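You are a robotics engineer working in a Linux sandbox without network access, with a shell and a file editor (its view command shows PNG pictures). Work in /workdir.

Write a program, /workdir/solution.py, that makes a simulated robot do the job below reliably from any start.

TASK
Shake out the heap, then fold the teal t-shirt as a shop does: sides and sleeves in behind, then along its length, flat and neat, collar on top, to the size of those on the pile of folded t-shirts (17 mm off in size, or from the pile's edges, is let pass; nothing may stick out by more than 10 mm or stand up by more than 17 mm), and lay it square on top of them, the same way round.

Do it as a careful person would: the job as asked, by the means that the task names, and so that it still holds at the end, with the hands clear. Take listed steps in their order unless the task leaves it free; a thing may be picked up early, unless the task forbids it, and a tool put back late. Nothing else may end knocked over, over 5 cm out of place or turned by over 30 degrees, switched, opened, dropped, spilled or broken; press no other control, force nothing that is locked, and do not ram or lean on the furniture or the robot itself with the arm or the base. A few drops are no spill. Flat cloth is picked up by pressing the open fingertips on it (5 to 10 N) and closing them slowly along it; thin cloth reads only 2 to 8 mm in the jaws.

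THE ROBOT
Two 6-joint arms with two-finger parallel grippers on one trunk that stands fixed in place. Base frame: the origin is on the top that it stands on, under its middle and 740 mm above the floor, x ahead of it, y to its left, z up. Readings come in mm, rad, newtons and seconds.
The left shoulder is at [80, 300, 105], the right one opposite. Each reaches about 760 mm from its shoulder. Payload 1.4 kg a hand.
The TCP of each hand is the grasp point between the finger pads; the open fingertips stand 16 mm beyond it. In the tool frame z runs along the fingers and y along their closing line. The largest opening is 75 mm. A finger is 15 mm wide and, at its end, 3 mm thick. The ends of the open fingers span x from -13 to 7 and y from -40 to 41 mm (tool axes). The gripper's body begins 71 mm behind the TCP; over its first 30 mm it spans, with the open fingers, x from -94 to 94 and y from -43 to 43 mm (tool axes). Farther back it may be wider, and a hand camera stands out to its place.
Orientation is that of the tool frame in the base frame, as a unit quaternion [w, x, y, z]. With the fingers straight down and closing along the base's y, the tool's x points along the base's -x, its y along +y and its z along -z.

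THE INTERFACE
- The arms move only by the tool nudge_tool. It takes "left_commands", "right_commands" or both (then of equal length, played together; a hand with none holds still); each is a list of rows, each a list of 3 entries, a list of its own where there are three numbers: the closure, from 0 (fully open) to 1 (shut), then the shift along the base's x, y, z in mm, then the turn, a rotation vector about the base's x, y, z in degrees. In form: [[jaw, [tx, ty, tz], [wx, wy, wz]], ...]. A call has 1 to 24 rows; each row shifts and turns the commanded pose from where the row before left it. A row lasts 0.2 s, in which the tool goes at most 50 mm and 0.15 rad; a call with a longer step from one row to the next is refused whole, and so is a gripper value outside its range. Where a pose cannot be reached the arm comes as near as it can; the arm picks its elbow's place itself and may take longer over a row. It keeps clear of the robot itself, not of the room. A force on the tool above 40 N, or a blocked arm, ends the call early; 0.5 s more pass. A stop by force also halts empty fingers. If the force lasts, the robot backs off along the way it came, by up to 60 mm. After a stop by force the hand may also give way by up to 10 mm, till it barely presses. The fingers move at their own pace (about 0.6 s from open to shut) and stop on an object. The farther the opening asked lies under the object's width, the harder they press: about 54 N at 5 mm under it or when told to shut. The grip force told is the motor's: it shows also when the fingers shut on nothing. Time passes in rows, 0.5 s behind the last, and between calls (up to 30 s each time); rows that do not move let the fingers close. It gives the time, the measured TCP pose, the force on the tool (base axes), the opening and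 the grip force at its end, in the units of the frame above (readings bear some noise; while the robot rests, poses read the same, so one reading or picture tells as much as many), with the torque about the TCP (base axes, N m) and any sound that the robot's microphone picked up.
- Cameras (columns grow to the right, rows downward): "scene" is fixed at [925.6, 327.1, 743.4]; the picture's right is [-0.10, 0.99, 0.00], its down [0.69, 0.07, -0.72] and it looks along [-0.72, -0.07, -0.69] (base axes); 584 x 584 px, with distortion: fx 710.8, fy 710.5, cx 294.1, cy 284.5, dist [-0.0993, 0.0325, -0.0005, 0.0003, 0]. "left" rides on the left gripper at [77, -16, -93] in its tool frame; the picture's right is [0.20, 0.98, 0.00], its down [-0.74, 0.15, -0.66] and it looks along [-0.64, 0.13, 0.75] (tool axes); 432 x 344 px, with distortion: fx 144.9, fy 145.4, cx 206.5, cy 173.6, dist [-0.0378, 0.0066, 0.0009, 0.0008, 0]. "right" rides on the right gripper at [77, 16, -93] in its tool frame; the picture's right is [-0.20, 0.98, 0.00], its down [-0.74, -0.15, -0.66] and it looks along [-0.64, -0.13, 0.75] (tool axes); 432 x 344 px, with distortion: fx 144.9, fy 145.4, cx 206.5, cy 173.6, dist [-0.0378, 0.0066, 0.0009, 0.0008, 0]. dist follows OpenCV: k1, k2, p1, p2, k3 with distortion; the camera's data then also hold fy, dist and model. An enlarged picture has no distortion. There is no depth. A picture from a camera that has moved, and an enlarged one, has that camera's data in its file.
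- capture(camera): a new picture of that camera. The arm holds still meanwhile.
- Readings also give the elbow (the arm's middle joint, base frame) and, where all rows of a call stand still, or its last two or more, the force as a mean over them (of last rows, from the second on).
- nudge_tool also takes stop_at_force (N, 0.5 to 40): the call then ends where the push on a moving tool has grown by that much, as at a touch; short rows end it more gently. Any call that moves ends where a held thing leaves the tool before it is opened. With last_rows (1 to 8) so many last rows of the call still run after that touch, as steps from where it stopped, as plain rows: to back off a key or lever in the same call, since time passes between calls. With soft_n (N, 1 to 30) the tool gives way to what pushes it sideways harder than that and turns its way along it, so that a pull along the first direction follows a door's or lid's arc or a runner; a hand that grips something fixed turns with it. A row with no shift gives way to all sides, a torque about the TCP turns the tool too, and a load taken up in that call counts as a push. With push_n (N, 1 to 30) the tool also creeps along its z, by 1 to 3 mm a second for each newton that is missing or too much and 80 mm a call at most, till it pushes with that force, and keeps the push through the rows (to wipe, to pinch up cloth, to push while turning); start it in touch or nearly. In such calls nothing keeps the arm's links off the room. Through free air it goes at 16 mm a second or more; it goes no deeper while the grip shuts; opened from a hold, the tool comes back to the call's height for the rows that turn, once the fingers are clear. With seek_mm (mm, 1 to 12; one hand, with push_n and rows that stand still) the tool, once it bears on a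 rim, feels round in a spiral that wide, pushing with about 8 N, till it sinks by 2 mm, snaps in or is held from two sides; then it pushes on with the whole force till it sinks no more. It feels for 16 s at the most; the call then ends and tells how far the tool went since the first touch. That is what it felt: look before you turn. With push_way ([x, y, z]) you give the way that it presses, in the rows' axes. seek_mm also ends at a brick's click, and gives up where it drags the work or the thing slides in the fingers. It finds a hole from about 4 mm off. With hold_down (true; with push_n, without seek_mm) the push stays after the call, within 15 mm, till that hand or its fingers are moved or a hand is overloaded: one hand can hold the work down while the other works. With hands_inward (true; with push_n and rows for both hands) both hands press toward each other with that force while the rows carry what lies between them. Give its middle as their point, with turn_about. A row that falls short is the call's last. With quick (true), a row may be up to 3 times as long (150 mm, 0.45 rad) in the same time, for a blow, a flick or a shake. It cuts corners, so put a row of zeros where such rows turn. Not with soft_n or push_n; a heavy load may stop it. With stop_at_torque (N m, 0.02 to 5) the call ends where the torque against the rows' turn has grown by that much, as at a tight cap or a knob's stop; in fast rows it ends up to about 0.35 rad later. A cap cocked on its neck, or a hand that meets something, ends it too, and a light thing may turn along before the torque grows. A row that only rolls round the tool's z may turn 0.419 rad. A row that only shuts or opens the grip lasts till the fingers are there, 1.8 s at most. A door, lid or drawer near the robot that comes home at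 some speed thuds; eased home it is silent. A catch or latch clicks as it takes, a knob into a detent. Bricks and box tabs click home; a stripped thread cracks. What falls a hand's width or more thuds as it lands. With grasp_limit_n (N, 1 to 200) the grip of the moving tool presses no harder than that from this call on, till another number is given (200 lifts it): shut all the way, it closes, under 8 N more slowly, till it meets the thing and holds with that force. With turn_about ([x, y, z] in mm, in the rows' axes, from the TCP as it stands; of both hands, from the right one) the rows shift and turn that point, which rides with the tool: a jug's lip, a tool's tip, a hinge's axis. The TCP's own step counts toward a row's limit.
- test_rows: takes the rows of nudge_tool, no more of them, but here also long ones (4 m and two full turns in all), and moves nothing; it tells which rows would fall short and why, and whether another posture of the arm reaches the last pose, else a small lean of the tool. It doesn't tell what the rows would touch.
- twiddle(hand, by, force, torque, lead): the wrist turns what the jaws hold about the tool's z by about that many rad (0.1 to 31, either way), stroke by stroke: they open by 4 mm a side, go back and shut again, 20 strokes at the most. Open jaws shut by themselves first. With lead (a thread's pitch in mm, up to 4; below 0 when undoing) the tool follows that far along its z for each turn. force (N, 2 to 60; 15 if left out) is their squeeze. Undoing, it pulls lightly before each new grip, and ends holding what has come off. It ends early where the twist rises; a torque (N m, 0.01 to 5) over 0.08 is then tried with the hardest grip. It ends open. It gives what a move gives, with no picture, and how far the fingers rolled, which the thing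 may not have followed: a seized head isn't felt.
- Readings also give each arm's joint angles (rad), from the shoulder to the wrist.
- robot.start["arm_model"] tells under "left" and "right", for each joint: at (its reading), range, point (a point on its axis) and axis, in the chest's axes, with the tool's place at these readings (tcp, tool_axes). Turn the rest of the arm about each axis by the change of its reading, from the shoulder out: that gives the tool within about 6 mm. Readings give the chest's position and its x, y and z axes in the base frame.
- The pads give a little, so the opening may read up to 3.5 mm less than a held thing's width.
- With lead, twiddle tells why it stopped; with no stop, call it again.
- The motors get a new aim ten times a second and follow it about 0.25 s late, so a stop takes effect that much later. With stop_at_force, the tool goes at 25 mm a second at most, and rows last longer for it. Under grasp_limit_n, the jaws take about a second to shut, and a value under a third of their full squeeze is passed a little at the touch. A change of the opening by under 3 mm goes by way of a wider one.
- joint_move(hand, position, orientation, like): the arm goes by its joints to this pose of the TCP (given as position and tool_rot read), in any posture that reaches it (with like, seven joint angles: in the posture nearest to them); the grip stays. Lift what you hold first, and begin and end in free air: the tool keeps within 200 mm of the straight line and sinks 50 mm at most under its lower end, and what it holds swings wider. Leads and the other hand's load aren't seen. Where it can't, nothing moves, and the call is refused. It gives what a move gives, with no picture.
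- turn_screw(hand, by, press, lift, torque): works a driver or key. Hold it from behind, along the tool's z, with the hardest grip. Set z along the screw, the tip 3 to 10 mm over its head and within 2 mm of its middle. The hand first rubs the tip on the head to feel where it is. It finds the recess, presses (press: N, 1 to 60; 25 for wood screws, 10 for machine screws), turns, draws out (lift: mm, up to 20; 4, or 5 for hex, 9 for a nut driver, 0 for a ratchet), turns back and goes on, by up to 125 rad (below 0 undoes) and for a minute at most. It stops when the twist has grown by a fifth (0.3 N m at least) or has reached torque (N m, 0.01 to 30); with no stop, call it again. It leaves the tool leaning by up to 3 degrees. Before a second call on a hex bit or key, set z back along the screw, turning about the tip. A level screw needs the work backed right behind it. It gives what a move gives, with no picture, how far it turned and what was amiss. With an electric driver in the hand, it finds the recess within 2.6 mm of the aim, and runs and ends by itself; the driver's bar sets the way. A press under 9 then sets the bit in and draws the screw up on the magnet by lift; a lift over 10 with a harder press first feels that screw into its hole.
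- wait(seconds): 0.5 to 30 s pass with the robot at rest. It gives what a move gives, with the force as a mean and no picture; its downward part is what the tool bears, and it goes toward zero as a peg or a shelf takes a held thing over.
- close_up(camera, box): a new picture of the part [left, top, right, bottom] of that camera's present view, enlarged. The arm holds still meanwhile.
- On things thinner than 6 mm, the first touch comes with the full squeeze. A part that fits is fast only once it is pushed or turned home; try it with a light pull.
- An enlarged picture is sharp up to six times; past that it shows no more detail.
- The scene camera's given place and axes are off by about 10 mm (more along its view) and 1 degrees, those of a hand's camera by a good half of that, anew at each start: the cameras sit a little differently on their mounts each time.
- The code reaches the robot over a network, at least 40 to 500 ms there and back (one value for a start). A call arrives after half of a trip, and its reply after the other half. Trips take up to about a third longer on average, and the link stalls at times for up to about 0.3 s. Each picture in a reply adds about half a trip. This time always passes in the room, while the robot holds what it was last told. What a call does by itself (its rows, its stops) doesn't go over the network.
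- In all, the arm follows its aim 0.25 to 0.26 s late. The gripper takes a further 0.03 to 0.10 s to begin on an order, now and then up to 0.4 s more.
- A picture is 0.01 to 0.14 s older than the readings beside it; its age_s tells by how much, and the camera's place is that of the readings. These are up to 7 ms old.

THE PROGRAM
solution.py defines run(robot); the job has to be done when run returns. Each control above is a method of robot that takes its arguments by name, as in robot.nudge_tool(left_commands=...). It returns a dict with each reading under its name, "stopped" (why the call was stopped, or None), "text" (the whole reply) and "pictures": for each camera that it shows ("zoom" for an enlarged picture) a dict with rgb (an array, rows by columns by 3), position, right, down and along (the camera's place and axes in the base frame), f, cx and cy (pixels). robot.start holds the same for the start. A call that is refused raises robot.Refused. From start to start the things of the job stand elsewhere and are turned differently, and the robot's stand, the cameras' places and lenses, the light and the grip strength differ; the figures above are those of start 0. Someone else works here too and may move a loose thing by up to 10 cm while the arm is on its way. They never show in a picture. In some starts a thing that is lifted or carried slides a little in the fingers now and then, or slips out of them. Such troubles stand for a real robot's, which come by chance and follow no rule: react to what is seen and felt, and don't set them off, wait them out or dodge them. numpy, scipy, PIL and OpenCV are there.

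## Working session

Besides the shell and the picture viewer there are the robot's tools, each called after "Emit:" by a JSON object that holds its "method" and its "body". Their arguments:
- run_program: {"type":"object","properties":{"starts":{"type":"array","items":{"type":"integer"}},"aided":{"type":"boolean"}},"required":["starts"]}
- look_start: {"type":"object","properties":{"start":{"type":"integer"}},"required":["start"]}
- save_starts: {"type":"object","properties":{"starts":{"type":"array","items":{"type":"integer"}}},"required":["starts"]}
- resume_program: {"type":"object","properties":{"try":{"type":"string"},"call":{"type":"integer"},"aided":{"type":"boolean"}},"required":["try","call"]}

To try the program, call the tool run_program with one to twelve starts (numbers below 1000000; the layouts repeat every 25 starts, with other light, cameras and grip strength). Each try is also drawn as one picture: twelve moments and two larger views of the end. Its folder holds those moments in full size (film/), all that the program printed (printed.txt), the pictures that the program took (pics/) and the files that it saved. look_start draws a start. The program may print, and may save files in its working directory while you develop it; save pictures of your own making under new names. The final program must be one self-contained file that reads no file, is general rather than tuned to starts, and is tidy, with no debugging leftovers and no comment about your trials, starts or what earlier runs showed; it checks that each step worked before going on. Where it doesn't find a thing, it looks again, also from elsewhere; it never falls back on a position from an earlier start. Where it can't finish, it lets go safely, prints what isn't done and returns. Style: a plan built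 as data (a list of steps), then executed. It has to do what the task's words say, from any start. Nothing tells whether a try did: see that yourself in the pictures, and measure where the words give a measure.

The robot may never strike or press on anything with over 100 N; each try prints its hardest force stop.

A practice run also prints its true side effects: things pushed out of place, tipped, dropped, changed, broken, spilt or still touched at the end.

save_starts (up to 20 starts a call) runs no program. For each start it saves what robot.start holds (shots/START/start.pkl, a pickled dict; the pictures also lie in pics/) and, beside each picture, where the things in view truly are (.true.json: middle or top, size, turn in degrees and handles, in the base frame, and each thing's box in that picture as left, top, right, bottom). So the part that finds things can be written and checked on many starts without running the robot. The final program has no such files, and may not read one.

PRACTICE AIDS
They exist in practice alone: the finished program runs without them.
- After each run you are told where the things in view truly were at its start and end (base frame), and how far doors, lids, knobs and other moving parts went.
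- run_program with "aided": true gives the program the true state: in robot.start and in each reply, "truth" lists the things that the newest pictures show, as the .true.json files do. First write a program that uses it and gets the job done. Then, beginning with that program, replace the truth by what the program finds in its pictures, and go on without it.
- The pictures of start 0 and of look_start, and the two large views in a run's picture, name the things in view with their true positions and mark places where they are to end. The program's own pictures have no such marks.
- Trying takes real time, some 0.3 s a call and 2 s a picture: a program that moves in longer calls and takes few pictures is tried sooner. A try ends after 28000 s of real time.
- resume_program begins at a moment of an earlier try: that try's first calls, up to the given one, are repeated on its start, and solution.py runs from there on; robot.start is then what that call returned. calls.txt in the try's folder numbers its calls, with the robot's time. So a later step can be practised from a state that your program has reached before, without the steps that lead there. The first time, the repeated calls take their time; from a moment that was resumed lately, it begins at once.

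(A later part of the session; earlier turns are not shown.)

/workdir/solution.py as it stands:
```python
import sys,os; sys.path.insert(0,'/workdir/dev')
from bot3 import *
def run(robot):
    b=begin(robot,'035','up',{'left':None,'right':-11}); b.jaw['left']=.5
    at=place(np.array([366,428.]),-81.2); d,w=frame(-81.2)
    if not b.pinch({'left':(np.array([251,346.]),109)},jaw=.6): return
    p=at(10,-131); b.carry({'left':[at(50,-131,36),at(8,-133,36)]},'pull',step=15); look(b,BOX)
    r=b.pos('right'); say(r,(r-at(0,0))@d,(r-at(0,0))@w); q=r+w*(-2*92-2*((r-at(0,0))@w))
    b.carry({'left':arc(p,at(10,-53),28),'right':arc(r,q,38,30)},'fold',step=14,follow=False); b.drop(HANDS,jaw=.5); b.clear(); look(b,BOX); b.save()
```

View /workdir/dev/m1.png

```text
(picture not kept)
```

```bash
cd /workdir; ls runs | tail -3; tail -12 runs/036_start8/calls.txt; grep -v '^    ' runs/025_start8/log.txt | cut -c1-130 | head -12; tail -14 runs/023_start8/solution.py
```

```text
034_start8
035_start8
036_start8
108 232.1 s close_up
109 237.9 s nudge_tool
110 239.3 s nudge_tool
111 241.5 s nudge_tool
112 247.2 s nudge_tool
113 249.0 s nudge_tool
114 249.2 s close_up
115 252.4 s nudge_tool
116 253.6 s nudge_tool
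117 254.9 s nudge_tool
118 258.1 s nudge_tool
119 258.3 s close_up
jump t=253.7 r1 | l 228,514,388 e 3,3,-3 F 2,0,1 op 38.1  
jump t=254.7 r1 | r 342,-267,359 e 3,1,-2 F 1,1,1 op 37.3  
  gap 70
  stance {'left': array([-60.,  30.]), 'right': array([60., 42.])}
  gap 59
over t=260.3 r5 | l 492,230,85 e 0,-2,0 F 0,0,0 op 38.1 | r 326,225,88 e -3,1,3 F -2,-4,-1 op 37.3  
hover t=261.8 r2 | l 495,230,65 e 3,-2,2 F 0,-1,1 op 48.8 | r 329,226,66 e 0,2,3 F 0,2,0 op 48.3  
down t=264.6 r9 | l 494,232,19 e 2,0,6 F 0,0,4 op 48.8 | r 331,229,31 e 2,5,16 F 0,1,2 op 48.3  
close t=267.0 r20 | l 494,231,18 e 2,-1,6 F -1,0,6 op 2.6 | r 335,230,32 e 6,6,16 F 0,-1,3 op 3.6  
  gap 45
lift t=272.9 r42 | l 489,92,297 e -7,0,7 F -3,2,-2 op 2.5 | r 338,82,284 e 4,-2,-6 F 1,2,0 op 3.6  
  gap 76
    b=B3(robot); b.scene=pickle.load(open('/workdir/shots/8/start.pkl','rb'))['pictures']['scene']; b.sync()
    P={'left':np.array([488,420.]),'right':np.array([508,70.])}
    if not b.pinch({h:(P[h],93) for h in P}): return
    Y={'left':405,'right':35}
    b.carry({h:[[330,Y[h],200],[330,Y[h],370]] for h in P},'lift'); look(b)
    b.carry({h:[[240,Y[h],345],[240,Y[h],300],[440,Y[h],70],[475,Y[h],24]] for h in P},'lay',step=22); look(b)
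    b.drop(HANDS,jaw=.5); b.clear(); look(b)
    t=b.teal(); C=np.array(t['own_corners'])[:,:2]; N=np.array(t['neck'][:2])
    P={'left':np.array([N[0]-90,408.]),'right':np.array([C[0,0]+60,C[0,1]+14])}; say(P)
    if not b.pinch({h:(P[h],90) for h in P}): return
    u=np.array([1.,0,0]); G={h:np.r_[P[h],0]+[0,8 if h=='left' else -8,0] for h in P}; H=160
    b.carry({h:[G[h]+u*(H-15)+Z*H] for h in P},'lift',step=20); look(b)
    b.carry({h:[G[h]+u*(H-40)+Z*(H-25),G[h]+u*25+Z*50,G[h]+Z*24] for h in P},'lay',step=15)
    b.drop(HANDS,jaw=.5); b.clear(); look(b); b.save()
```

```bash
cd /workdir; ls; ls dev; cat dev/bot3.py; cat solution.py
```

```text
dev
pics
runs
shots
solution.py
start0
__pycache__
bot2.py
bot3.py
fitcol.py
geo.py
jerr.py
kin.py
lg.sh
m1.png
manh.py
mock.py
mont.py
rect.py
see.py
survey_search.py
t1.py
two.sh
from kin import *
from geo import project
np.set_printoptions(linewidth=220,suppress=True)
DEAD=np.array([.008,.012,.017,.018,.012,.02]); SAG=np.array([0,-.002,.005,0,0,0])
HANDS=('left','right')
def wxyz(R): x,y,z,w=Rot.from_matrix(R).as_quat(); return [float(w),float(x),float(y),float(z)]
def like(h,q): s=-1 if h=='left' else 1; return [float(v) for v in(s*q[0],q[1],0,q[2],q[3],s*q[4]+math.pi/2,s*q[5])]
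def wrap(a,m=360): return (a+m/2)%m-m/2
def lean(h,p,yaw=None,m=0.09):
    "joints for the least outward lean that reaches p; yaw = heading of the hand"
    az=azim(h,p); roll=0 if yaw is None else np.clip(wrap(az-yaw),-108,108)
    for t in np.arange(0,170,1.):
        q=ik(h,p,ori(az,t,roll))
        if margin(q)>m: return q
    raise ValueError(f'{h} cannot reach {p}')
def level(h,p,yaw=None,m=0.07,top=45):
    "heading and tilt with a level closing line, heading as near as can be to yaw (mod 180)"
    az=azim(h,p); d=0 if yaw is None else wrap(yaw-az,180)
    for k in np.arange(1,-.01,-.1):
        for t in range(0,46,2):
            R=ori(az+d*k,t)
            if all(margin(ik(h,[p[0],p[1],z],R))>m for z in(p[2],p[2]+top)): return az+d*k,t
    raise ValueError(f'{h} cannot pinch at {p}')
RADII=np.array([48,48,48,72,28,28,28,28,28,40,62,25,25,15,22,16,13,12.])
def balls(h,q):
    p,R,(s,e,w,c)=fk(h,q,True); sg=-1 if h=='left' else 1
    return np.vstack([np.linspace(s,e,6)[2:],np.linspace(e,w,7)[1:],c,p+np.array([[0,0,-150],[0,0,-100],[70,0,-90],[-70,0,-90],[0,0,-45],[0,0,0],[85,16*sg,-100]])@R.T])
def gap(A,B): return (np.linalg.norm(A[:,None]-B[None],axis=2)-RADII[:,None]-RADII).min()
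def stances(h,p,yaw,top=55):
    "ways to stand at p with a level closing line: (cost, heading, tilt, balls)"
    az=azim(h,p); d=0 if yaw is None else wrap(yaw-az); out=[]
    for e in range(-90,91,10):
        if abs(d+e)>100: continue
        for t in range(0,43,3):
            R=ori(az+d+e,t); Q=[ik(h,[p[0],p[1],p[2]+z],R) for z in(0,top)]
            if min(map(margin,Q))>.06: out.append((abs(e)*(.3 if yaw is None else 1)+.4*t,az+d+e,t,balls(h,Q[0]),balls(h,Q[1])))
    if not out: raise ValueError(f'{h} cannot pinch at {p}')
    return sorted(out,key=lambda v:v[0])
def choose(T,z):
    S={h:stances(h,[q[0],q[1],z],yaw) for h,(q,yaw) in T.items()}
    if len(S)==1: return {h:v[0][1:3] for h,v in S.items()}
    best=(1e9,)
    for a in S['left'][:150]:
        for c in S['right'][:150]:
            if a[0]+c[0]>=best[0]: break
            g=min(gap(a[3],c[3]),gap(a[4],c[4])); v=a[0]+c[0]+1.5*max(0,70-g)
            if v<best[0]: best=(v,a,c,g)
    say('  gap',round(best[3]))
    return {'left':best[1][1:3],'right':best[2][1:3]}
def least(h,p,roll,lo=0):
    az=azim(h,p)
    for t in range(lo,170):
        q=ik(h,p,ori(az,t,roll))
        if margin(q)>.09: return t,q
    return None,None
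class Stop(Exception): pass
class B3:
    def __init__(s,robot):
        s.robot=robot; s.truth=robot.start.get('truth'); s.last=robot.start; s.log=[]
        if 'left_position' not in s.last: s.last=robot.wait(seconds=.5)
        s.q={h:joints(h,s.last) for h in BASE}; s.cmd={h:s.q[h].copy() for h in BASE}; s.dir={h:np.zeros(6) for h in BASE}
        s.jaw={h:1.0 if s.last[h+'_gripper_force']>10 else min(1,max(0,1-s.last[h+'_opening']/75)) for h in BASE}
        s.yaw={h:None for h in BASE}
    def sync(s):
        for h in HANDS: s.jump(h,np.clip(s.q[h]+[0,-.02,0,0,0,0],LO+.03,HI-.03))
    def teal(s): return next((t for t in s.truth or [] if 'teal' in t['name']),None)
    def pose(s,h): return fk(h,s.q[h])
    def pos(s,h): return fk(h,s.q[h])[0]
    def at(s,h): return np.array(s.last[h+'_position'])
    def note(s,r,hs,tag,t):
        s.last=r; s.truth=r.get('truth',s.truth)
        extra=[l for l in r['text'].split('\n') if not any(l.startswith(x) for x in('left_','right_','time_s','chest','left joints','right joints','hardest','stops so','stopped'))]
        f=lambda v:','.join(str(int(round(x))) for x in v)
        msg=f"{tag} t={r['time_s']} r{time.time()-t:.0f}"
        for h in hs: msg+=f" | {h[0]} {f(s.at(h))} e {f(s.at(h)-s.pos(h))} F {f(r[h+'_force'])} op {r[h+'_opening']}"
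        say(msg,r['stopped'] or '',extra or '')
        s.log.append({x:y for x,y in r.items() if x!='pictures'}|{'q':dict(s.q),'cmd':dict(s.cmd),'tag':tag})
    def jump(s,h,q):
        q=np.array(q,float); s.dir[h]=np.zeros(6); p,R=fk(h,q); t=time.time()
        r=s.robot.joint_move(hand=h,position=[float(v) for v in p],orientation=wxyz(R),like=like(h,q)); s.q[h]=q; s.cmd[h]=q; s.note(r,[h],'jump',t)
    def play(s,paths,tag='',**k):
        "paths: hand -> list of joints, or of (joints, jaw)"
        n=max(len(v) for v in paths.values()); C={h:[] for h in paths}; lim=(145,.44) if k.get('quick') else (49,.148)
        prev={h:s.cmd[h] for h in paths}; was={h:joints(h,s.last) for h in paths}
        for i in range(n):
            nxt={}
            for h,v in paths.items():
                q=v[min(i,len(v)-1)]
                if isinstance(q,tuple): q,s.jaw[h]=q
                if q is not s.q[h]: s.dir[h]=np.clip(s.dir[h]+(q-was[h])/.006,-1,1)
                s.q[h]=was[h]=q
                nxt[h]=np.clip(q+DEAD*s.dir[h]-SAG,LO+.01,HI-.01)
            m=1
            def fits(h):
                P=[fk(h,prev[h]+(nxt[h]-prev[h])*u/m) for u in range(m+1)]
                return all(np.linalg.norm(a[0]-b[0])<lim[0] and Rot.from_matrix(b[1]@a[1].T).magnitude()<lim[1] for a,b in zip(P,P[1:]))
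            while not all(fits(h) for h in paths): m+=1
            for h in paths: C[h]+=[(prev[h]+(nxt[h]-prev[h])*(u+1)/m,s.jaw[h]) for u in range(m)]
            prev=nxt
        n=len(next(iter(C.values())))
        for a in range(0,n,24):
            args={}
            for h,v in C.items():
                rows=[]; p0,Ra=fk(h,s.cmd[h])
                for c,j in v[a:a+24]:
                    p,R=fk(h,c); rows.append([float(j),[float(x) for x in p-p0],[float(x) for x in Rot.from_matrix(R@Ra.T).as_rotvec(degrees=True)]]); p0,Ra=p,R; s.cmd[h]=c
                args[h+'_commands']=rows
            t=time.time(); r=s.robot.nudge_tool(**args,**k); s.note(r,paths,tag,t)
            if r['stopped'] or 'out of reach' in r['text'] or 'commanded pose is now' in r['text']:
                for h in paths: s.q[h]=joints(h,r); s.cmd[h]=s.q[h].copy(); s.dir[h]=np.zeros(6)
                s.save(); raise Stop(r['stopped'])
        return r
    def carry(s,P,tag='carry',step=30,yaw=None,n=None,follow=True,**k):
        "P: hand -> waypoints (same count); hands stay in step; yaw: hand -> heading at the end"
        W={h:np.array([s.pos(h)]+list(v),float) for h,v in P.items()}
        d=np.r_[0,np.cumsum(np.max([np.linalg.norm(np.diff(w,axis=0),axis=1) for w in W.values()],0)+1e-6)]
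        n=n or math.ceil(d[-1]/step); t=np.linspace(0,d[-1],n+1)[1:]; X={}
        pts={h:np.stack([np.interp(np.r_[0,t],d,w[:,i]) for i in range(3)],1) for h,w in W.items()}
        turn=np.zeros(n+1)
        if len(W)==2 and follow: e=pts['left']-pts['right']; turn=np.degrees(np.unwrap(np.arctan2(e[:,1],e[:,0]))); turn-=turn[0]
        for h,w in W.items():
            y0=s.yaw[h] if s.yaw[h] is not None else azim(h,w[0]); Y=y0+turn+(np.r_[0,t]/d[-1]*(yaw[h]-y0) if yaw else 0); s.yaw[h]=Y[-1]
            r0=wrap(azim(h,w[0])-y0); A=np.degrees(np.unwrap([math.radians(azim(h,p)) for p in pts[h]]))
            X[h]=[(p,np.clip(r0+(a-A[0])-(y-y0),-108,108)) for p,a,y in zip(pts[h],A,Y)][1:]
            say('  roll',h,round(r0),round(r0+A[-1]-A[0]-Y[-1]+y0))
        paths={h:[] for h in W}; lo={h:round(math.degrees(math.acos(min(1,-s.pose(h)[1][2,2])))) for h in W}
        for i in range(n):
            opts={}
            for h in W:
                o=[least(h,*X[h][i],max(0,lo[h]+e)) for e in(-5,0,7)]; o=[v for v in o if v[1] is not None] or [least(h,*X[h][i])]
                if o[0][1] is None: raise ValueError(f'{h} cannot reach {X[h][i]}')
                opts[h]=[(tt,q,balls(h,q)) for tt,q in o]
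            if len(W)==2: pick=dict(zip(HANDS,min(((a,c) for a in opts['left'] for c in opts['right']),key=lambda v:v[0][0]+v[1][0]+4*max(0,70-gap(v[0][2],v[1][2])))))
            else: pick={h:o[0] for h,o in opts.items()}
            for h,(tt,q,_) in pick.items(): lo[h]=tt; paths[h].append(q)
        if len(W)==2: say('  gap',round(min(gap(balls('left',a),balls('right',c)) for a,c in zip(paths['left'],paths['right']))))
        return s.play(paths,tag,**k)
    def travel(s,Q,tag='travel'):
        def tucked(h,q):
            p,R=fk(h,q); a=math.radians(azim(h,p)); r=min(np.hypot(*(p-BASE[h])[:2]),330)
            return least(h,[*(BASE[h][:2]+r*np.array([math.cos(a),math.sin(a)])),max(p[2],150)],math.degrees(q[5]))[1]
        ways={}
        for h in HANDS:
            a=s.q[h]; c=Q.get(h)
            ways[h]=[[a]] if c is None else [[a,c],[a,tucked(h,c),c],[a,tucked(h,a),c],[a,tucked(h,a),tucked(h,c),c]]
            ways[h]=[w for w in ways[h] if all(q is not None for q in w)]
        def spread(w,n=12):
            w=np.array(w); d=np.r_[0,np.cumsum(np.abs(np.diff(w,axis=0)).max(1)+1e-6)]
            return [np.array([np.interp(t,d,w[:,i]) for i in range(6)]) for t in np.linspace(0,d[-1],n+1)],d[-1]
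        S={h:[(lambda v:(v[0],v[1],[balls(h,q) for q in v[0]]))(spread(w)) for w in ways[h]] for h in HANDS}
        best=None; n=13; I=list(range(n))
        for a in S['left']:
            for c in S['right']:
                for k,(i,j) in enumerate([(I,I),(I+[n-1]*n,[0]*n+I),([0]*n+I,I+[n-1]*n)]):
                    g=[gap(a[2][x],c[2][y]) for x,y in zip(i,j)]
                    v=(a[1]+c[1] if k else max(a[1],c[1]))+.2*max(0,min(70,g[0],g[-1])-min(g))
                    if best is None or v<best[0]: best=(v,[a[0][x] for x in i],[c[0][y] for y in j],min(g))
        say('  gap',round(best[3]))
        return s.play({h:[q for q in v[1:]] for h,v in zip(HANDS,best[1:3]) if h in Q},tag)
    def pic(s,c):
        r=s.robot.capture(camera=c); s.truth=r.get('truth',s.truth); return r['pictures'][c]
    def save(s): pickle.dump({'log':s.log},open('log.pkl','wb'))
    def pinch(s,T,jaw=.5,z=0,look=False,deep=8,far=True):
        "T: hand -> (xy, yaw)"
        C=choose(T,z+8); R={h:ori(*C[h]) for h in T}; at=lambda h,zz:ik(h,[*T[h][0][:2],z+zz],R[h]); say('  stance',{h:np.round(v) for h,v in C.items()})
        Q={}
        for h in T:
            s.yaw[h]=C[h][0]; p=[*T[h][0][:2],z+85]; Q[h]=ik(h,p,R[h]) if margin(ik(h,p,R[h]))>.05 else least(h,p,wrap(azim(h,p)-C[h][0]),C[h][1])[1]
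        if far: s.travel(Q,'over')
        s.play({h:[(at(h,63),jaw)] for h in T},'hover')
        if look:
            for h in T: s.pic(h)
        low={h:-(deep-2+max(0,np.hypot(*(T[h][0][:2]-BASE[h][:2]))-200)/40)+16*math.cos(math.radians(C[h][1]))+13*math.sin(math.radians(C[h][1]))+(3 if h=='right' else 0) for h in T}
        s.play({h:[at(h,zz) for zz in np.r_[50,low[h]+30,np.linspace(low[h]+22,low[h],5)]] for h in T},'down')
        s.floor={h:s.at(h)[2] for h in T}
        s.play({h:[(s.q[h],1)] for h in T},'close')
        for k in(1,2):
            bad=[h for h in T if s.last[h+'_opening']<.8]
            if not bad: break
            s.play({h:[(at(h,45),jaw)]*3+[at(h,zz) for zz in np.linspace(low[h]+22,low[h]-6*k,5)] for h in bad},'again')
            s.play({h:[(s.q[h],1)] for h in bad},'close')
        return all(s.last[h+'_opening']>=.8 for h in T)
    def drop(s,hs,jaw=.6,d=None):
        s.play({h:[(s.q[h],jaw)] for h in hs},'open')
        s.carry({h:[s.pos(h)+(d[h] if d else [0,0,0]),s.pos(h)+(d[h] if d else 0)+[0,0,80]] for h in hs},'up')
    def clear(s):
        s.travel({'right':np.array([0.1,-0.2,1.2,1.3,0,0]),'left':np.array([0.9,-0.15,1.0,1.44,0,0])},'clear'); s.yaw={h:None for h in BASE}
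def look(b,P=None):
    P=P or [[x,y,0] for x in(150,620) for y in(-40,480)]
    d=b.scene; uv=project(d,np.array(P,float)); lo=uv.min(0); hi=uv.max(0); H,W=d['rgb'].shape[:2]
    r=b.robot.close_up(camera='scene',box=[int(max(0,lo[0])),int(max(0,lo[1])),int(min(W,hi[0])),int(min(H,hi[1]))]); b.truth=r.get('truth',b.truth); info(b)
def info(b): t=b.teal(); say('   ',str([t['own_corners'],t['neck'],t['corners']]).replace('.0','').replace(' ',''),t['lies_open'],t['top_z'])
Z=np.array([0,0,1.]); BOX=[[x,y,0] for x in(130,660) for y in(-110,480)]
def frame(deg): a=math.radians(deg); d=np.array([math.cos(a),math.sin(a),0]); return d,np.array([-d[1],d[0],0])
def place(H,a): d,w=frame(a); return lambda s,t,z=0:np.r_[H[:2],0]+d*s+w*t+Z*z
def arc(p,q,top,end=26):
    p=np.r_[p[:2],0]; q=np.r_[q[:2],0]
    return [p+(q-p)*(1-math.cos(t))/2+Z*(end+top*math.sin(t)) for t in np.linspace(0,math.pi,9)[1:]]
def begin(robot,run=None,tag=None,yaw=None):
    b=B3(robot); b.scene=pickle.load(open('/workdir/shots/8/start.pkl','rb'))['pictures']['scene']
    if run is None: b.sync(); return b
    L=[l for l in pickle.load(open(f'/workdir/runs/{run}_start8/log.pkl','rb'))['log'] if l['tag']==(tag or l['tag'])][-1]; b.q=dict(L['q']); b.cmd=dict(L['cmd'])
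    if yaw: b.yaw=yaw; b.jaw={h:1. for h in HANDS}
    return b
def truth(b):
    t=b.teal(); C=np.array(t['own_corners'],float); N=np.array(t['neck'],float); H=C[:2].mean(0); return H,math.degrees(math.atan2(*(N-H)[1::-1]))
import sys,os; sys.path.insert(0,'/workdir/dev')
from bot3 import *
def run(robot):
    b=begin(robot,'035','up',{'left':None,'right':-11}); b.jaw['left']=.5
    at=place(np.array([366,428.]),-81.2); d,w=frame(-81.2)
    if not b.pinch({'left':(np.array([251,346.]),109)},jaw=.6): return
    p=at(10,-131); b.carry({'left':[at(50,-131,36),at(8,-133,36)]},'pull',step=15); look(b,BOX)
    r=b.pos('right'); say(r,(r-at(0,0))@d,(r-at(0,0))@w); q=r+w*(-2*92-2*((r-at(0,0))@w))
    b.carry({'left':arc(p,at(10,-53),28),'right':arc(r,q,38,30)},'fold',step=14,follow=False); b.drop(HANDS,jaw=.5); b.clear(); look(b,BOX); b.save()
```

```bash
cd /workdir; cat dev/kin.py; cat dev/geo.py; cat dev/mock.py; cat dev/lg.sh; cat dev/two.sh; cat dev/rect.py; cat dev/see.py
```

```text
import numpy as np, math, time, pickle
from scipy.spatial.transform import Rotation as Rot
R0=np.diag([-1.,1,-1])
def rz(a): c,s=math.cos(a),math.sin(a); return np.array([[c,-s,0],[s,c,0],[0,0,1.]])
def ry(a): c,s=math.cos(a),math.sin(a); return np.array([[c,0,s],[0,1,0],[-s,0,c]])
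def rx(a): c,s=math.cos(a),math.sin(a); return np.array([[1,0,0],[0,c,-s],[0,s,c]])
def ori(yaw,tilt,roll=0): return rz(math.radians(yaw))@ry(-math.radians(tilt))@R0@rz(math.radians(roll))
def quat(q): return Rot.from_quat([q[1],q[2],q[3],q[0]]).as_matrix()
L1,L2,L3,LT,OFF,BEND=264.0,252.25,74.0,166.0,44.5,0.2403
LO=np.array([-2.58,-0.75,0.035,-1.536,-1.535,-2.059]); HI=np.array([2.58,2.059,3.054,1.536,1.535,2.059])
BASE={'left':np.array([60.,300,105]),'right':np.array([60.,-300,105])}
def fk(side,q,links=False):
    A=rz(q[0]); b=BASE[side]
    s=b+A@[20,0,0]; e=s+A@ry(q[1])@[0,0,L1]; w=e+A@ry(q[1]+q[2]-BEND)@[0,0,L2]
    B=A@ry(q[1]+q[2]+q[3]); c=w+B@[0,0,L3]
    R=B@rx(q[4])@rz(q[5]); p=c+R@[OFF,0,LT]
    return (p,R,[s,e,w,c]) if links else (p,R)
def ik(side,p,R):
    c=np.asarray(p,float)-R@[OFF,0,LT]-BASE[side]
    q0=math.atan2(c[1],c[0]); M=rz(-q0)@R
    phi=math.atan2(M[0,2],M[2,2])
    if phi<-0.8: phi+=2*math.pi
    N=ry(-phi)@M
    q4=math.atan2(-N[1,2],N[2,2]); q5=math.atan2(-N[0,1],N[0,0])
    r=math.hypot(c[0],c[1])-20-L3*math.sin(phi); z=c[2]-L3*math.cos(phi)
    d=math.hypot(r,z); k=(d*d-L1*L1-L2*L2)/(2*L1*L2)
    if abs(k)>1: return None
    g=math.acos(k); q1=math.atan2(r,z)-math.atan2(L2*math.sin(g),L1+L2*math.cos(g))
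    return np.array([q0,q1,g+BEND,phi-q1-g-BEND,q4,q5])
def margin(q):
    if q is None: return -1
    return min((q-LO).min(),(HI-q).min(),q[2]-BEND-0.2)
def joints(side,r):
    a=r[side+'_joint angles']; s=-1 if side=='left' else 1
    return np.array([s*a[0],a[1],a[3],a[4],s*(a[5]-math.pi/2),s*a[6]])
def say(*a):
    with open('log.txt','a') as f: print(*a,file=f)
class Bot:
    def __init__(s,robot,cmd=None):
        s.robot=robot; s.last=robot.start; s.log=[]; s.truth=robot.start.get('truth')
        if 'left_position' not in s.last: s.last=robot.wait(seconds=0.5)
        s.cmd=cmd or {h:s.read(h) for h in BASE}
        s.jaw={h:0.0 if s.last[h+'_opening']>60 else 1.0 for h in BASE}
    def read(s,h): return np.array(s.last[h+'_position']),quat(s.last[h+'_tool_rot'])
    def teal(s):
        for t in s.truth or []:
            if 'teal' in t['name']: return t
    def play(s,paths,tag='',**k):
        "paths: hand -> list of (p,R,jaw)"
        n=max(len(v) for v in paths.values())
        for a in range(0,n,24):
            args={}
            for h,v in paths.items():
                v=(list(v)+[v[-1]]*n)[:n][a:a+24]; rows=[]; p0,Ra=s.cmd[h]
                for p,R,j in v:
                    rows.append([float(j),[float(x) for x in p-p0],[float(x) for x in Rot.from_matrix(R@Ra.T).as_rotvec(degrees=True)]]); p0,Ra=p,R
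                args[h+'_commands']=rows; s.cmd[h]=(np.array(p0,float),Ra); s.jaw[h]=j
            t=time.time(); r=s.robot.nudge_tool(**args,**k); s.last=r; s.truth=r.get('truth',s.truth)
            extra=[l for l in r['text'].split('\n') if not any(l.startswith(x) for x in('left_','right_','time_s','chest','left joints','right joints'))]
            msg=f"{tag} t={r['time_s']} real={time.time()-t:.1f}"
            for h in paths:
                p,R=s.read(h); msg+=f" | {h} {p} err {(p-s.cmd[h][0]).round(1)} {Rot.from_matrix(R@s.cmd[h][1].T).as_rotvec(degrees=True).round(1)} F {r[h+'_force']} op {r[h+'_opening']}"
            say(msg,r['stopped'] or '',extra or '')
            s.log.append({x:y for x,y in r.items() if x!='pictures'}|{'cmd':dict(s.cmd),'tag':tag})
            if r['stopped'] or 'out of reach' in r['text'] or 'push_n' in k:
                for h in paths: s.cmd[h]=s.read(h)
                if r['stopped']: break
        return r
    def line(s,h,p,R=None,jaw=None,step=40,n=None,start=None):
        p0,Ra=start or s.cmd[h]; R=Ra if R is None else R; p=np.array(p,float); jaw=s.jaw[h] if jaw is None else jaw
        w=Rot.from_matrix(R@Ra.T).as_rotvec()
        n=n or max(1,math.ceil(np.linalg.norm(p-p0)/step),math.ceil(np.linalg.norm(w)/0.14))
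        out=[(p0+(p-p0)*t,Rot.from_rotvec(w*t).as_matrix()@Ra,jaw) for t in np.arange(1,n+1)/n]
        m=min(margin(ik(h,a,b)) for a,b,_ in out)
        if m<0: print('!!! line out of reach',h,p,m)
        return out
    def jline(s,h,p,R,jaw=None,step=45):
        jaw=s.jaw[h] if jaw is None else jaw
        qa=ik(h,*s.cmd[h]); qb=ik(h,p,R); assert margin(qb)>0,(h,p,qb)
        n=1
        while True:
            P=[fk(h,qa+(qb-qa)*t) for t in np.arange(n+1)/n]
            if all(np.linalg.norm(b[0]-a[0])<step and Rot.from_matrix(b[1]@a[1].T).magnitude()<0.145 for a,b in zip(P,P[1:])): return [(a,b,jaw) for a,b in P[1:]]
            n+=1
    def go(s,h,p,R=None,jaw=None,step=40,n=None,**k): return s.play({h:s.line(h,p,R,jaw,step,n)},'go',**k)
    def jgo(s,h,p,R,jaw=None,**k): return s.play({h:s.jline(h,p,R,jaw)},'jgo',**k)
    def grip(s,h,j,**k): return s.play({h:[(*s.cmd[h],j)]},'grip',**k)
    def pic(s,c):
        r=s.robot.capture(camera=c); s.truth=r.get('truth',s.truth); return r['pictures'][c]
    def save(s): pickle.dump({'log':s.log,'cmd':s.cmd},open('log.pkl','wb'))
def azim(h,p): d=np.asarray(p)[:2]-BASE[h][:2]; return math.degrees(math.atan2(d[1],d[0]))
def radial(h,p,lo=0,m=0.06,roll=0):
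    for t in range(lo,170,2):
        R=ori(azim(h,p),t,roll)
        if margin(ik(h,p,R))>m: return R

SV={'left':[0.1,-0.21,1.16,1.44,0.2,-1.95],'right':[1.1,0.08,0.7,1.44,0.3,-1.95]}
PARK={'left':[0.3,-0.4,1.3,1.3,0,0],'right':[-0.2,-0.4,1.3,1.3,0,0]}
def J(b,h,q,**k): return b.jgo(h,*fk(h,np.array(q)),**k)
def info(b): t=b.teal(); say('   ',t['own_corners'],t['neck'],t['lies_open'],t['top_z'])
def via(b,h,pts,step=40,jaw=None):
    out=[]; st=b.cmd[h]
    for p in pts:
        if not isinstance(p,tuple): p=(np.array(p,float),radial(h,p))
        a=b.jline(h,*p,jaw=jaw,step=step) if 0 else b.line(h,p[0],p[1],jaw,step,start=st); out+=a; st=a[-1][:2]
    return out
def track(b,h,P,jaw=None,lo=0):
    jaw=b.jaw[h] if jaw is None else jaw
    out=[]
    for p in P:
        p=np.array(p,float)
        for t in np.arange(lo,170,.5):
            R=ori(azim(h,p),t)
            if margin(ik(h,p,R))>0.07: break
        out.append((p,R,jaw))
    return out
def poly(pts,n):
    pts=np.array(pts,float); d=np.r_[0,np.cumsum(np.linalg.norm(np.diff(pts,axis=0),axis=1))]
    t=np.linspace(0,d[-1],n+1)[1:]; return np.stack([np.interp(t,d,pts[:,i]) for i in range(3)],1)
def pinch(b,h,q,R=None,jaw=0,look=True):
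    p=np.array([q[0],q[1],70.]); R=radial(h,p,0) if R is None else R; b.jgo(h,p,R,jaw=jaw)
    if look: b.pic(h)
    b.go(h,[q[0],q[1],20],R)
    b.play({h:[(*b.cmd[h],j) for j in(jaw,1)]},'pinch',push_n=6,push_way=[0,0,-1])
def zoom(b,c,P,pad=10):
    from geo import project
    d=b.pic(c); uv=project(d,np.array(P,float)); lo=uv.min(0)-pad; hi=uv.max(0)+pad
    H,W=d['rgb'].shape[:2]
    return b.robot.close_up(camera=c,box=[int(max(0,lo[0])),int(max(0,lo[1])),int(min(W,hi[0])),int(min(H,hi[1]))])['pictures']['zoom']
def both(b,f,tag='both',**k): return b.play({h:f(h) for h in BASE},tag,**k)
def up(b,hs,dz=70): b.play({h:b.line(h,b.cmd[h][0]+[0,0,dz],radial(h,b.cmd[h][0]+[0,0,dz]),n=3) for h in hs},'up')
import numpy as np,cv2,json,pickle
def project(p,P):
    P=np.asarray(P,float)-np.asarray(p['position'])
    z=P@np.asarray(p['along']); zz=np.maximum(z,1e-3)
    x=P@np.asarray(p['right'])/zz; y=P@np.asarray(p['down'])/zz
    d=p.get('dist')
    r2=x*x+y*y
    ok=(z>1)&(r2<(6 if p['f']<300 else 1))
    if d is not None:
        k1,k2,p1,p2,k3=d
        g=1+k1*r2+k2*r2*r2+k3*r2**3
        x,y=x*g+2*p1*x*y+p2*(r2+2*x*x),y*g+p1*(r2+2*y*y)+2*p2*x*y
    u=p['f']*x+p['cx']; v=p.get('fy',p['f'])*y+p['cy']
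    return np.stack([np.where(ok,u,-1e4),np.where(ok,v,-1e4)],-1)
def top(p,x0=-300,x1=900,y0=-700,y1=800,s=2.0,z=0,grid=True):
    xs=np.arange(x1,x0,-s); ys=np.arange(y1,y0,-s)
    X,Y=np.meshgrid(xs,ys,indexing='ij')
    uv=project(p,np.stack([X,Y,np.full_like(X,z)],-1)).astype(np.float32)
    im=cv2.remap(np.ascontiguousarray(p['rgb'][...,::-1]),uv[...,0],uv[...,1],cv2.INTER_LINEAR)
    if grid:
        for x in range(int(np.ceil(x0/100))*100,x1+1,100):
            r=int((x1-x)/s); cv2.line(im,(0,r),(im.shape[1],r),(255,255,255) if x==0 else (90,90,90),1); cv2.putText(im,str(x),(2,r-2),0,0.4,(0,255,255),1)
        for y in range(int(np.ceil(y0/100))*100,y1+1,100):
            c=int((y1-y)/s); cv2.line(im,(c,0),(c,im.shape[0]),(255,255,255) if y==0 else (90,90,90),1); cv2.putText(im,str(y),(c+2,12),0,0.4,(0,255,255),1)
    return im
def loadpic(path):
    p=json.load(open(path[:-4]+'.json')); p['rgb']=cv2.imread(path)[...,::-1].copy()
    for k in('position','right','down','along'): p[k]=np.array(p[k])
    return p
import sys,os,glob,runpy; sys.path.insert(0,'/workdir/dev')
from bot3 import *
class Mock:
    class Refused(Exception): pass
    def __init__(s,last):
        s.st=pickle.load(open('/workdir/shots/8/start.pkl','rb')); s.r=dict(last); s.r['pictures']=s.st['pictures']; s.start=s.r
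        s.p={h:fk(h,joints(h,last)) for h in BASE}
    def out(s):
        r=dict(s.r,text='',stopped=None)
        for h in BASE:
            p,R=s.p[h]; q=ik(h,p,R); q=ik(h,p*.97+.03*BASE[h],R) if q is None else q; p=p.copy(); p[2]=max(p[2],18); q2=ik(h,p,R); q=q if q2 is None else q2
            r[h+'_position']=list(p); r[h+'_tool_rot']=wxyz(R); r[h+'_joint angles']=like(h,q); r[h+'_opening']=3.
        return r
    def nudge_tool(s,left_commands=None,right_commands=None,quick=False,**k):
        for h,c in(('left',left_commands),('right',right_commands)):
            for j,d,w in c or []:
                assert 0<=j<=1 and np.linalg.norm(d)<=50*(3 if quick else 1) and np.radians(np.linalg.norm(w))<=.15*(3 if quick else 1),(j,d,w)
                s.p[h]=(s.p[h][0]+d,Rot.from_rotvec(w,degrees=True).as_matrix()@s.p[h][1])
        s.r['time_s']=round(s.r['time_s']+.7+.2*len(left_commands or right_commands),1)
        return s.out()
    def joint_move(s,hand,position,orientation,like=None): s.p[hand]=(np.array(position),quat(orientation)); return s.out()
    def wait(s,seconds): return s.out()
    def capture(s,camera): return dict(pictures=s.st['pictures'],truth=s.r['truth'])
    def close_up(s,camera,box): return dict(pictures={'zoom':None},truth=s.r['truth'])
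d=sorted(glob.glob('/workdir/runs/'+sys.argv[1]+'*'))[0]
import ast,re
if os.path.exists(d+'/log.pkl'): last=[l for l in pickle.load(open(d+'/log.pkl','rb'))['log'] if l['tag']==os.environ.get('TAG',l['tag'])][-1]
os.makedirs('/tmp/mock_start8',exist_ok=True); os.chdir('/tmp/mock_start8'); open('log.txt','w')
runpy.run_path('/workdir/solution.py')['run'](Mock(last)); print('mock ok'); os.system('cut -c1-60 log.txt | tail -n '+(sys.argv[2] if len(sys.argv)>2 else '1'))
cd /workdir; date; d=$(ls -d runs/* | tail -1); grep -v '^  roll\|^  gap\|^jump\|^over\|^hover\|^up \|^clear' $d/log.txt | cut -c1-170; tail -1 $d/calls.txt; cat $d/printed.txt | tail -5
# last state of the last run: rectified and plain, plus optional earlier plain views
cd /workdir; r=$(ls -d runs/* | tail -1 | cut -c6-8); python dev/rect.py $r 1 ${2:-130,680,-60,490} 0.8 1 8; cp dev/m1.png /tmp/a.png; python dev/see.py last '*zoom' ${1:-1} 688 -${1:-1}: >/dev/null; python -c "
import cv2,numpy as np
a=cv2.imread('/tmp/a.png');b=cv2.imread('dev/m1.png');h=max(len(a),len(b));p=lambda i:cv2.copyMakeBorder(i,0,h-len(i),0,0,0);cv2.imwrite('dev/m1.png',np.hstack([p(b),p(a)]))"
# rectified scene zooms of a run (start 8 camera, corrected), with grid
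import sys,glob,re,ast; sys.path.insert(0,'/workdir/dev')
from geo import *; from mont import mont
d=sorted(glob.glob('/workdir/runs/%s*'%sys.argv[1]))[-1]; n=int(sys.argv[2]); x0,x1,y0,y1=map(int,sys.argv[3].split(',')); s=float(sys.argv[4]); cols=int(sys.argv[5]) if len(sys.argv)>5 else n
z=float(sys.argv[6]) if len(sys.argv)>6 else 5
fs=sorted(glob.glob(d+'/pics/*zoom.png'))[-n:]; T=[ast.literal_eval(l.split()[0]) for l in open(d+'/log.txt') if l.startswith('    [[[')][-n:]
ims=[]
for f,t in zip(fs,T):
    p=loadpic(f); p['position']=p['position']+OFF if (OFF:=np.array([8.,24,0])) is not None else 0
    im=top(p,x0,x1,y0,y1,s,z)
    for q in t[0]+[t[1]]: cv2.circle(im,(int((y1-q[1])/s),int((x1-q[0])/s)),3,(0,0,255),-1)
    ims.append(im)
cv2.imwrite('/workdir/dev/m1.png',mont(ims,cols))
import sys,glob; sys.path.insert(0,'/workdir/dev')
from mont import *
import os
run=sys.argv[1]
d=sorted(glob.glob('/workdir/runs/%s*'%run))[-1] if run!='last' else sorted(glob.glob('/workdir/runs/*'))[-1]
pat=sys.argv[2] if len(sys.argv)>2 else '*'
cols=int(sys.argv[3]) if len(sys.argv)>3 else 3
H=int(sys.argv[4]) if len(sys.argv)>4 else 450
fs=[f for p in pat.split(',') for f in sorted(glob.glob(d+'/pics/'+p+'.png')+glob.glob(d+'/'+p+'.png')+glob.glob(d+'/'+p+'.jpg')) if '/000_' not in f and 'film.png' not in f]
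if len(sys.argv)>5:
    a,b=sys.argv[5].split(':'); fs=fs[int(a) if a else None:int(b) if b else None]
ims=[]
for f in fs:
    im=cv2.imread(f); k=H/max(im.shape[:2]); im=cv2.resize(im,None,fx=k,fy=k,interpolation=cv2.INTER_AREA if k<1 else cv2.INTER_CUBIC); ims.append(im)
h=max(i.shape[0] for i in ims); w=max(i.shape[1] for i in ims)
ims=[cv2.copyMakeBorder(i,0,h-i.shape[0],0,w-i.shape[1],0) for i in ims]
cv2.imwrite('/workdir/dev/m1.png',mont(ims,cols,None,[os.path.basename(f)[:-4] for f in fs])); print(d,len(fs))
```

View /workdir/start0/pics/000_scene.png

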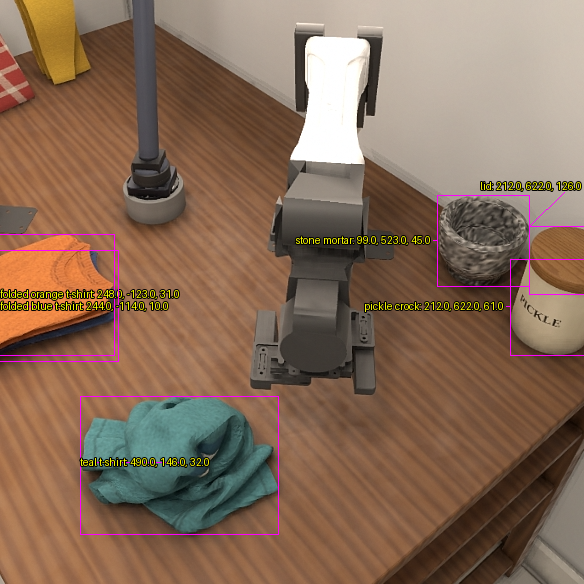

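```bash
cd /workdir; sh dev/lg.sh; sh dev/two.sh 2 150,700,-100,500; cat runs/036_start8/calls.txt | tail -12 | cut -c1-150; python -c "
import json;print(json.load(open('shots/8/pics/000_scene.true.json')))" | cut -c1-2500
```

```text
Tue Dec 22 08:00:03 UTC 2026
  stance {'left': array([109.,   0.])}
down t=241.5 r17 | l 252,347,17 e 1,1,7 F -1,1,10 op 30.3  
close t=247.2 r46 | l 254,345,17 e 3,-1,7 F -1,1,11 op 3.3  
pull t=249.0 r15 | l 238,402,37 e 3,2,1 F 0,-2,-1 op 3.2  
    [[[513,458,5],[228,400,3],[260,64,1],[630,157,4]],[428,12,2],[[609,101,8],[513,458,5],[226,403,15],[222,39,6]]] 0.94 31.0
[265.82098837  48.92534017  34.        ] 359.2863676560385 -156.99279636193378
fold t=252.4 r25 | l 317,410,28 e 2,0,2 F 0,1,1 op 3.2 | r 396,70,37 e 1,1,7 F 0,1,1 op 2.2  
open t=253.6 r11 | l 319,411,26 e 4,1,0 F 0,1,2 op 37.4 | r 395,70,30 e 1,1,0 F -3,-2,0 op 37.2  
    [[[513,458,6],[289,405,13],[306,65,5],[630,157,4]],[429,11,2],[[610,101,8],[513,458,6],[282,421,2],[382,-12,8]]] 0.75 31.0
119 258.3 s close_up
108 232.1 s close_up
109 237.9 s nudge_tool
110 239.3 s nudge_tool
111 241.5 s nudge_tool
112 247.2 s nudge_tool
113 249.0 s nudge_tool
114 249.2 s close_up
115 252.4 s nudge_tool
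116 253.6 s nudge_tool
117 254.9 s nudge_tool
118 258.1 s nudge_tool
119 258.3 s close_up
{'time_s': 0.0, 'things': [{'name': 'teal t-shirt', 'centre': [490.0, 146.0, 32.0], 'corners': [[528.0, 45.0, 2.0], [510.0, 266.0, 4.0], [454.0, 253.0, 4.0], [440.0, 29.0, 8.0]], 'top_z': 111.0, 'own_corners': [[430.0, 198.0, 1.0], [488.0, 154.0, 1.0], [455.0, 42.0, 1.0], [505.0, 239.0, 1.0]], 'lies_open': 0.2, 'neck': [533.0, 71.0, 5.0], 'box': [137, 366, 281, 460]}, {'name': 'folded orange t-shirt', 'centre': [278.0, -161.0, 31.0], 'size': [189.0, 229.0, 21.0], 'yaw': 44.0, 'tilt': 0, 'foot_top_z': [21.0, 42.0], 'box': [-7, 278, 129, 367]}, {'name': 'folded blue t-shirt', 'centre': [270.0, -155.0, 10.0], 'size': [189.0, 229.0, 21.0], 'yaw': 42.0, 'tilt': 0, 'foot_top_z': [-2.0, 22.0], 'box': [10, 289, 131, 373]}, {'name': 'lid', 'centre': [212.0, 622.0, 126.0], 'size': [115.0, 115.0, 27.0], 'yaw': 45.0, 'tilt': 0, 'foot_top_z': [112.0, 140.0], 'box': [454, 245, 520, 288]}, {'name': 'pickle crock', 'centre': [212.0, 622.0, 61.0], 'size': [111.0, 111.0, 122.0], 'yaw': 45.0, 'tilt': 0, 'foot_top_z': [0.0, 122.0], 'box': [447, 269, 515, 340]}, {'name': 'stone mortar', 'centre': [99.0, 523.0, 45.0], 'size': [130.0, 127.0, 90.0], 'yaw': 45.0, 'tilt': 0, 'foot_top_z': [0.0, 90.0], 'box': [391, 230, 457, 296]}]}
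```

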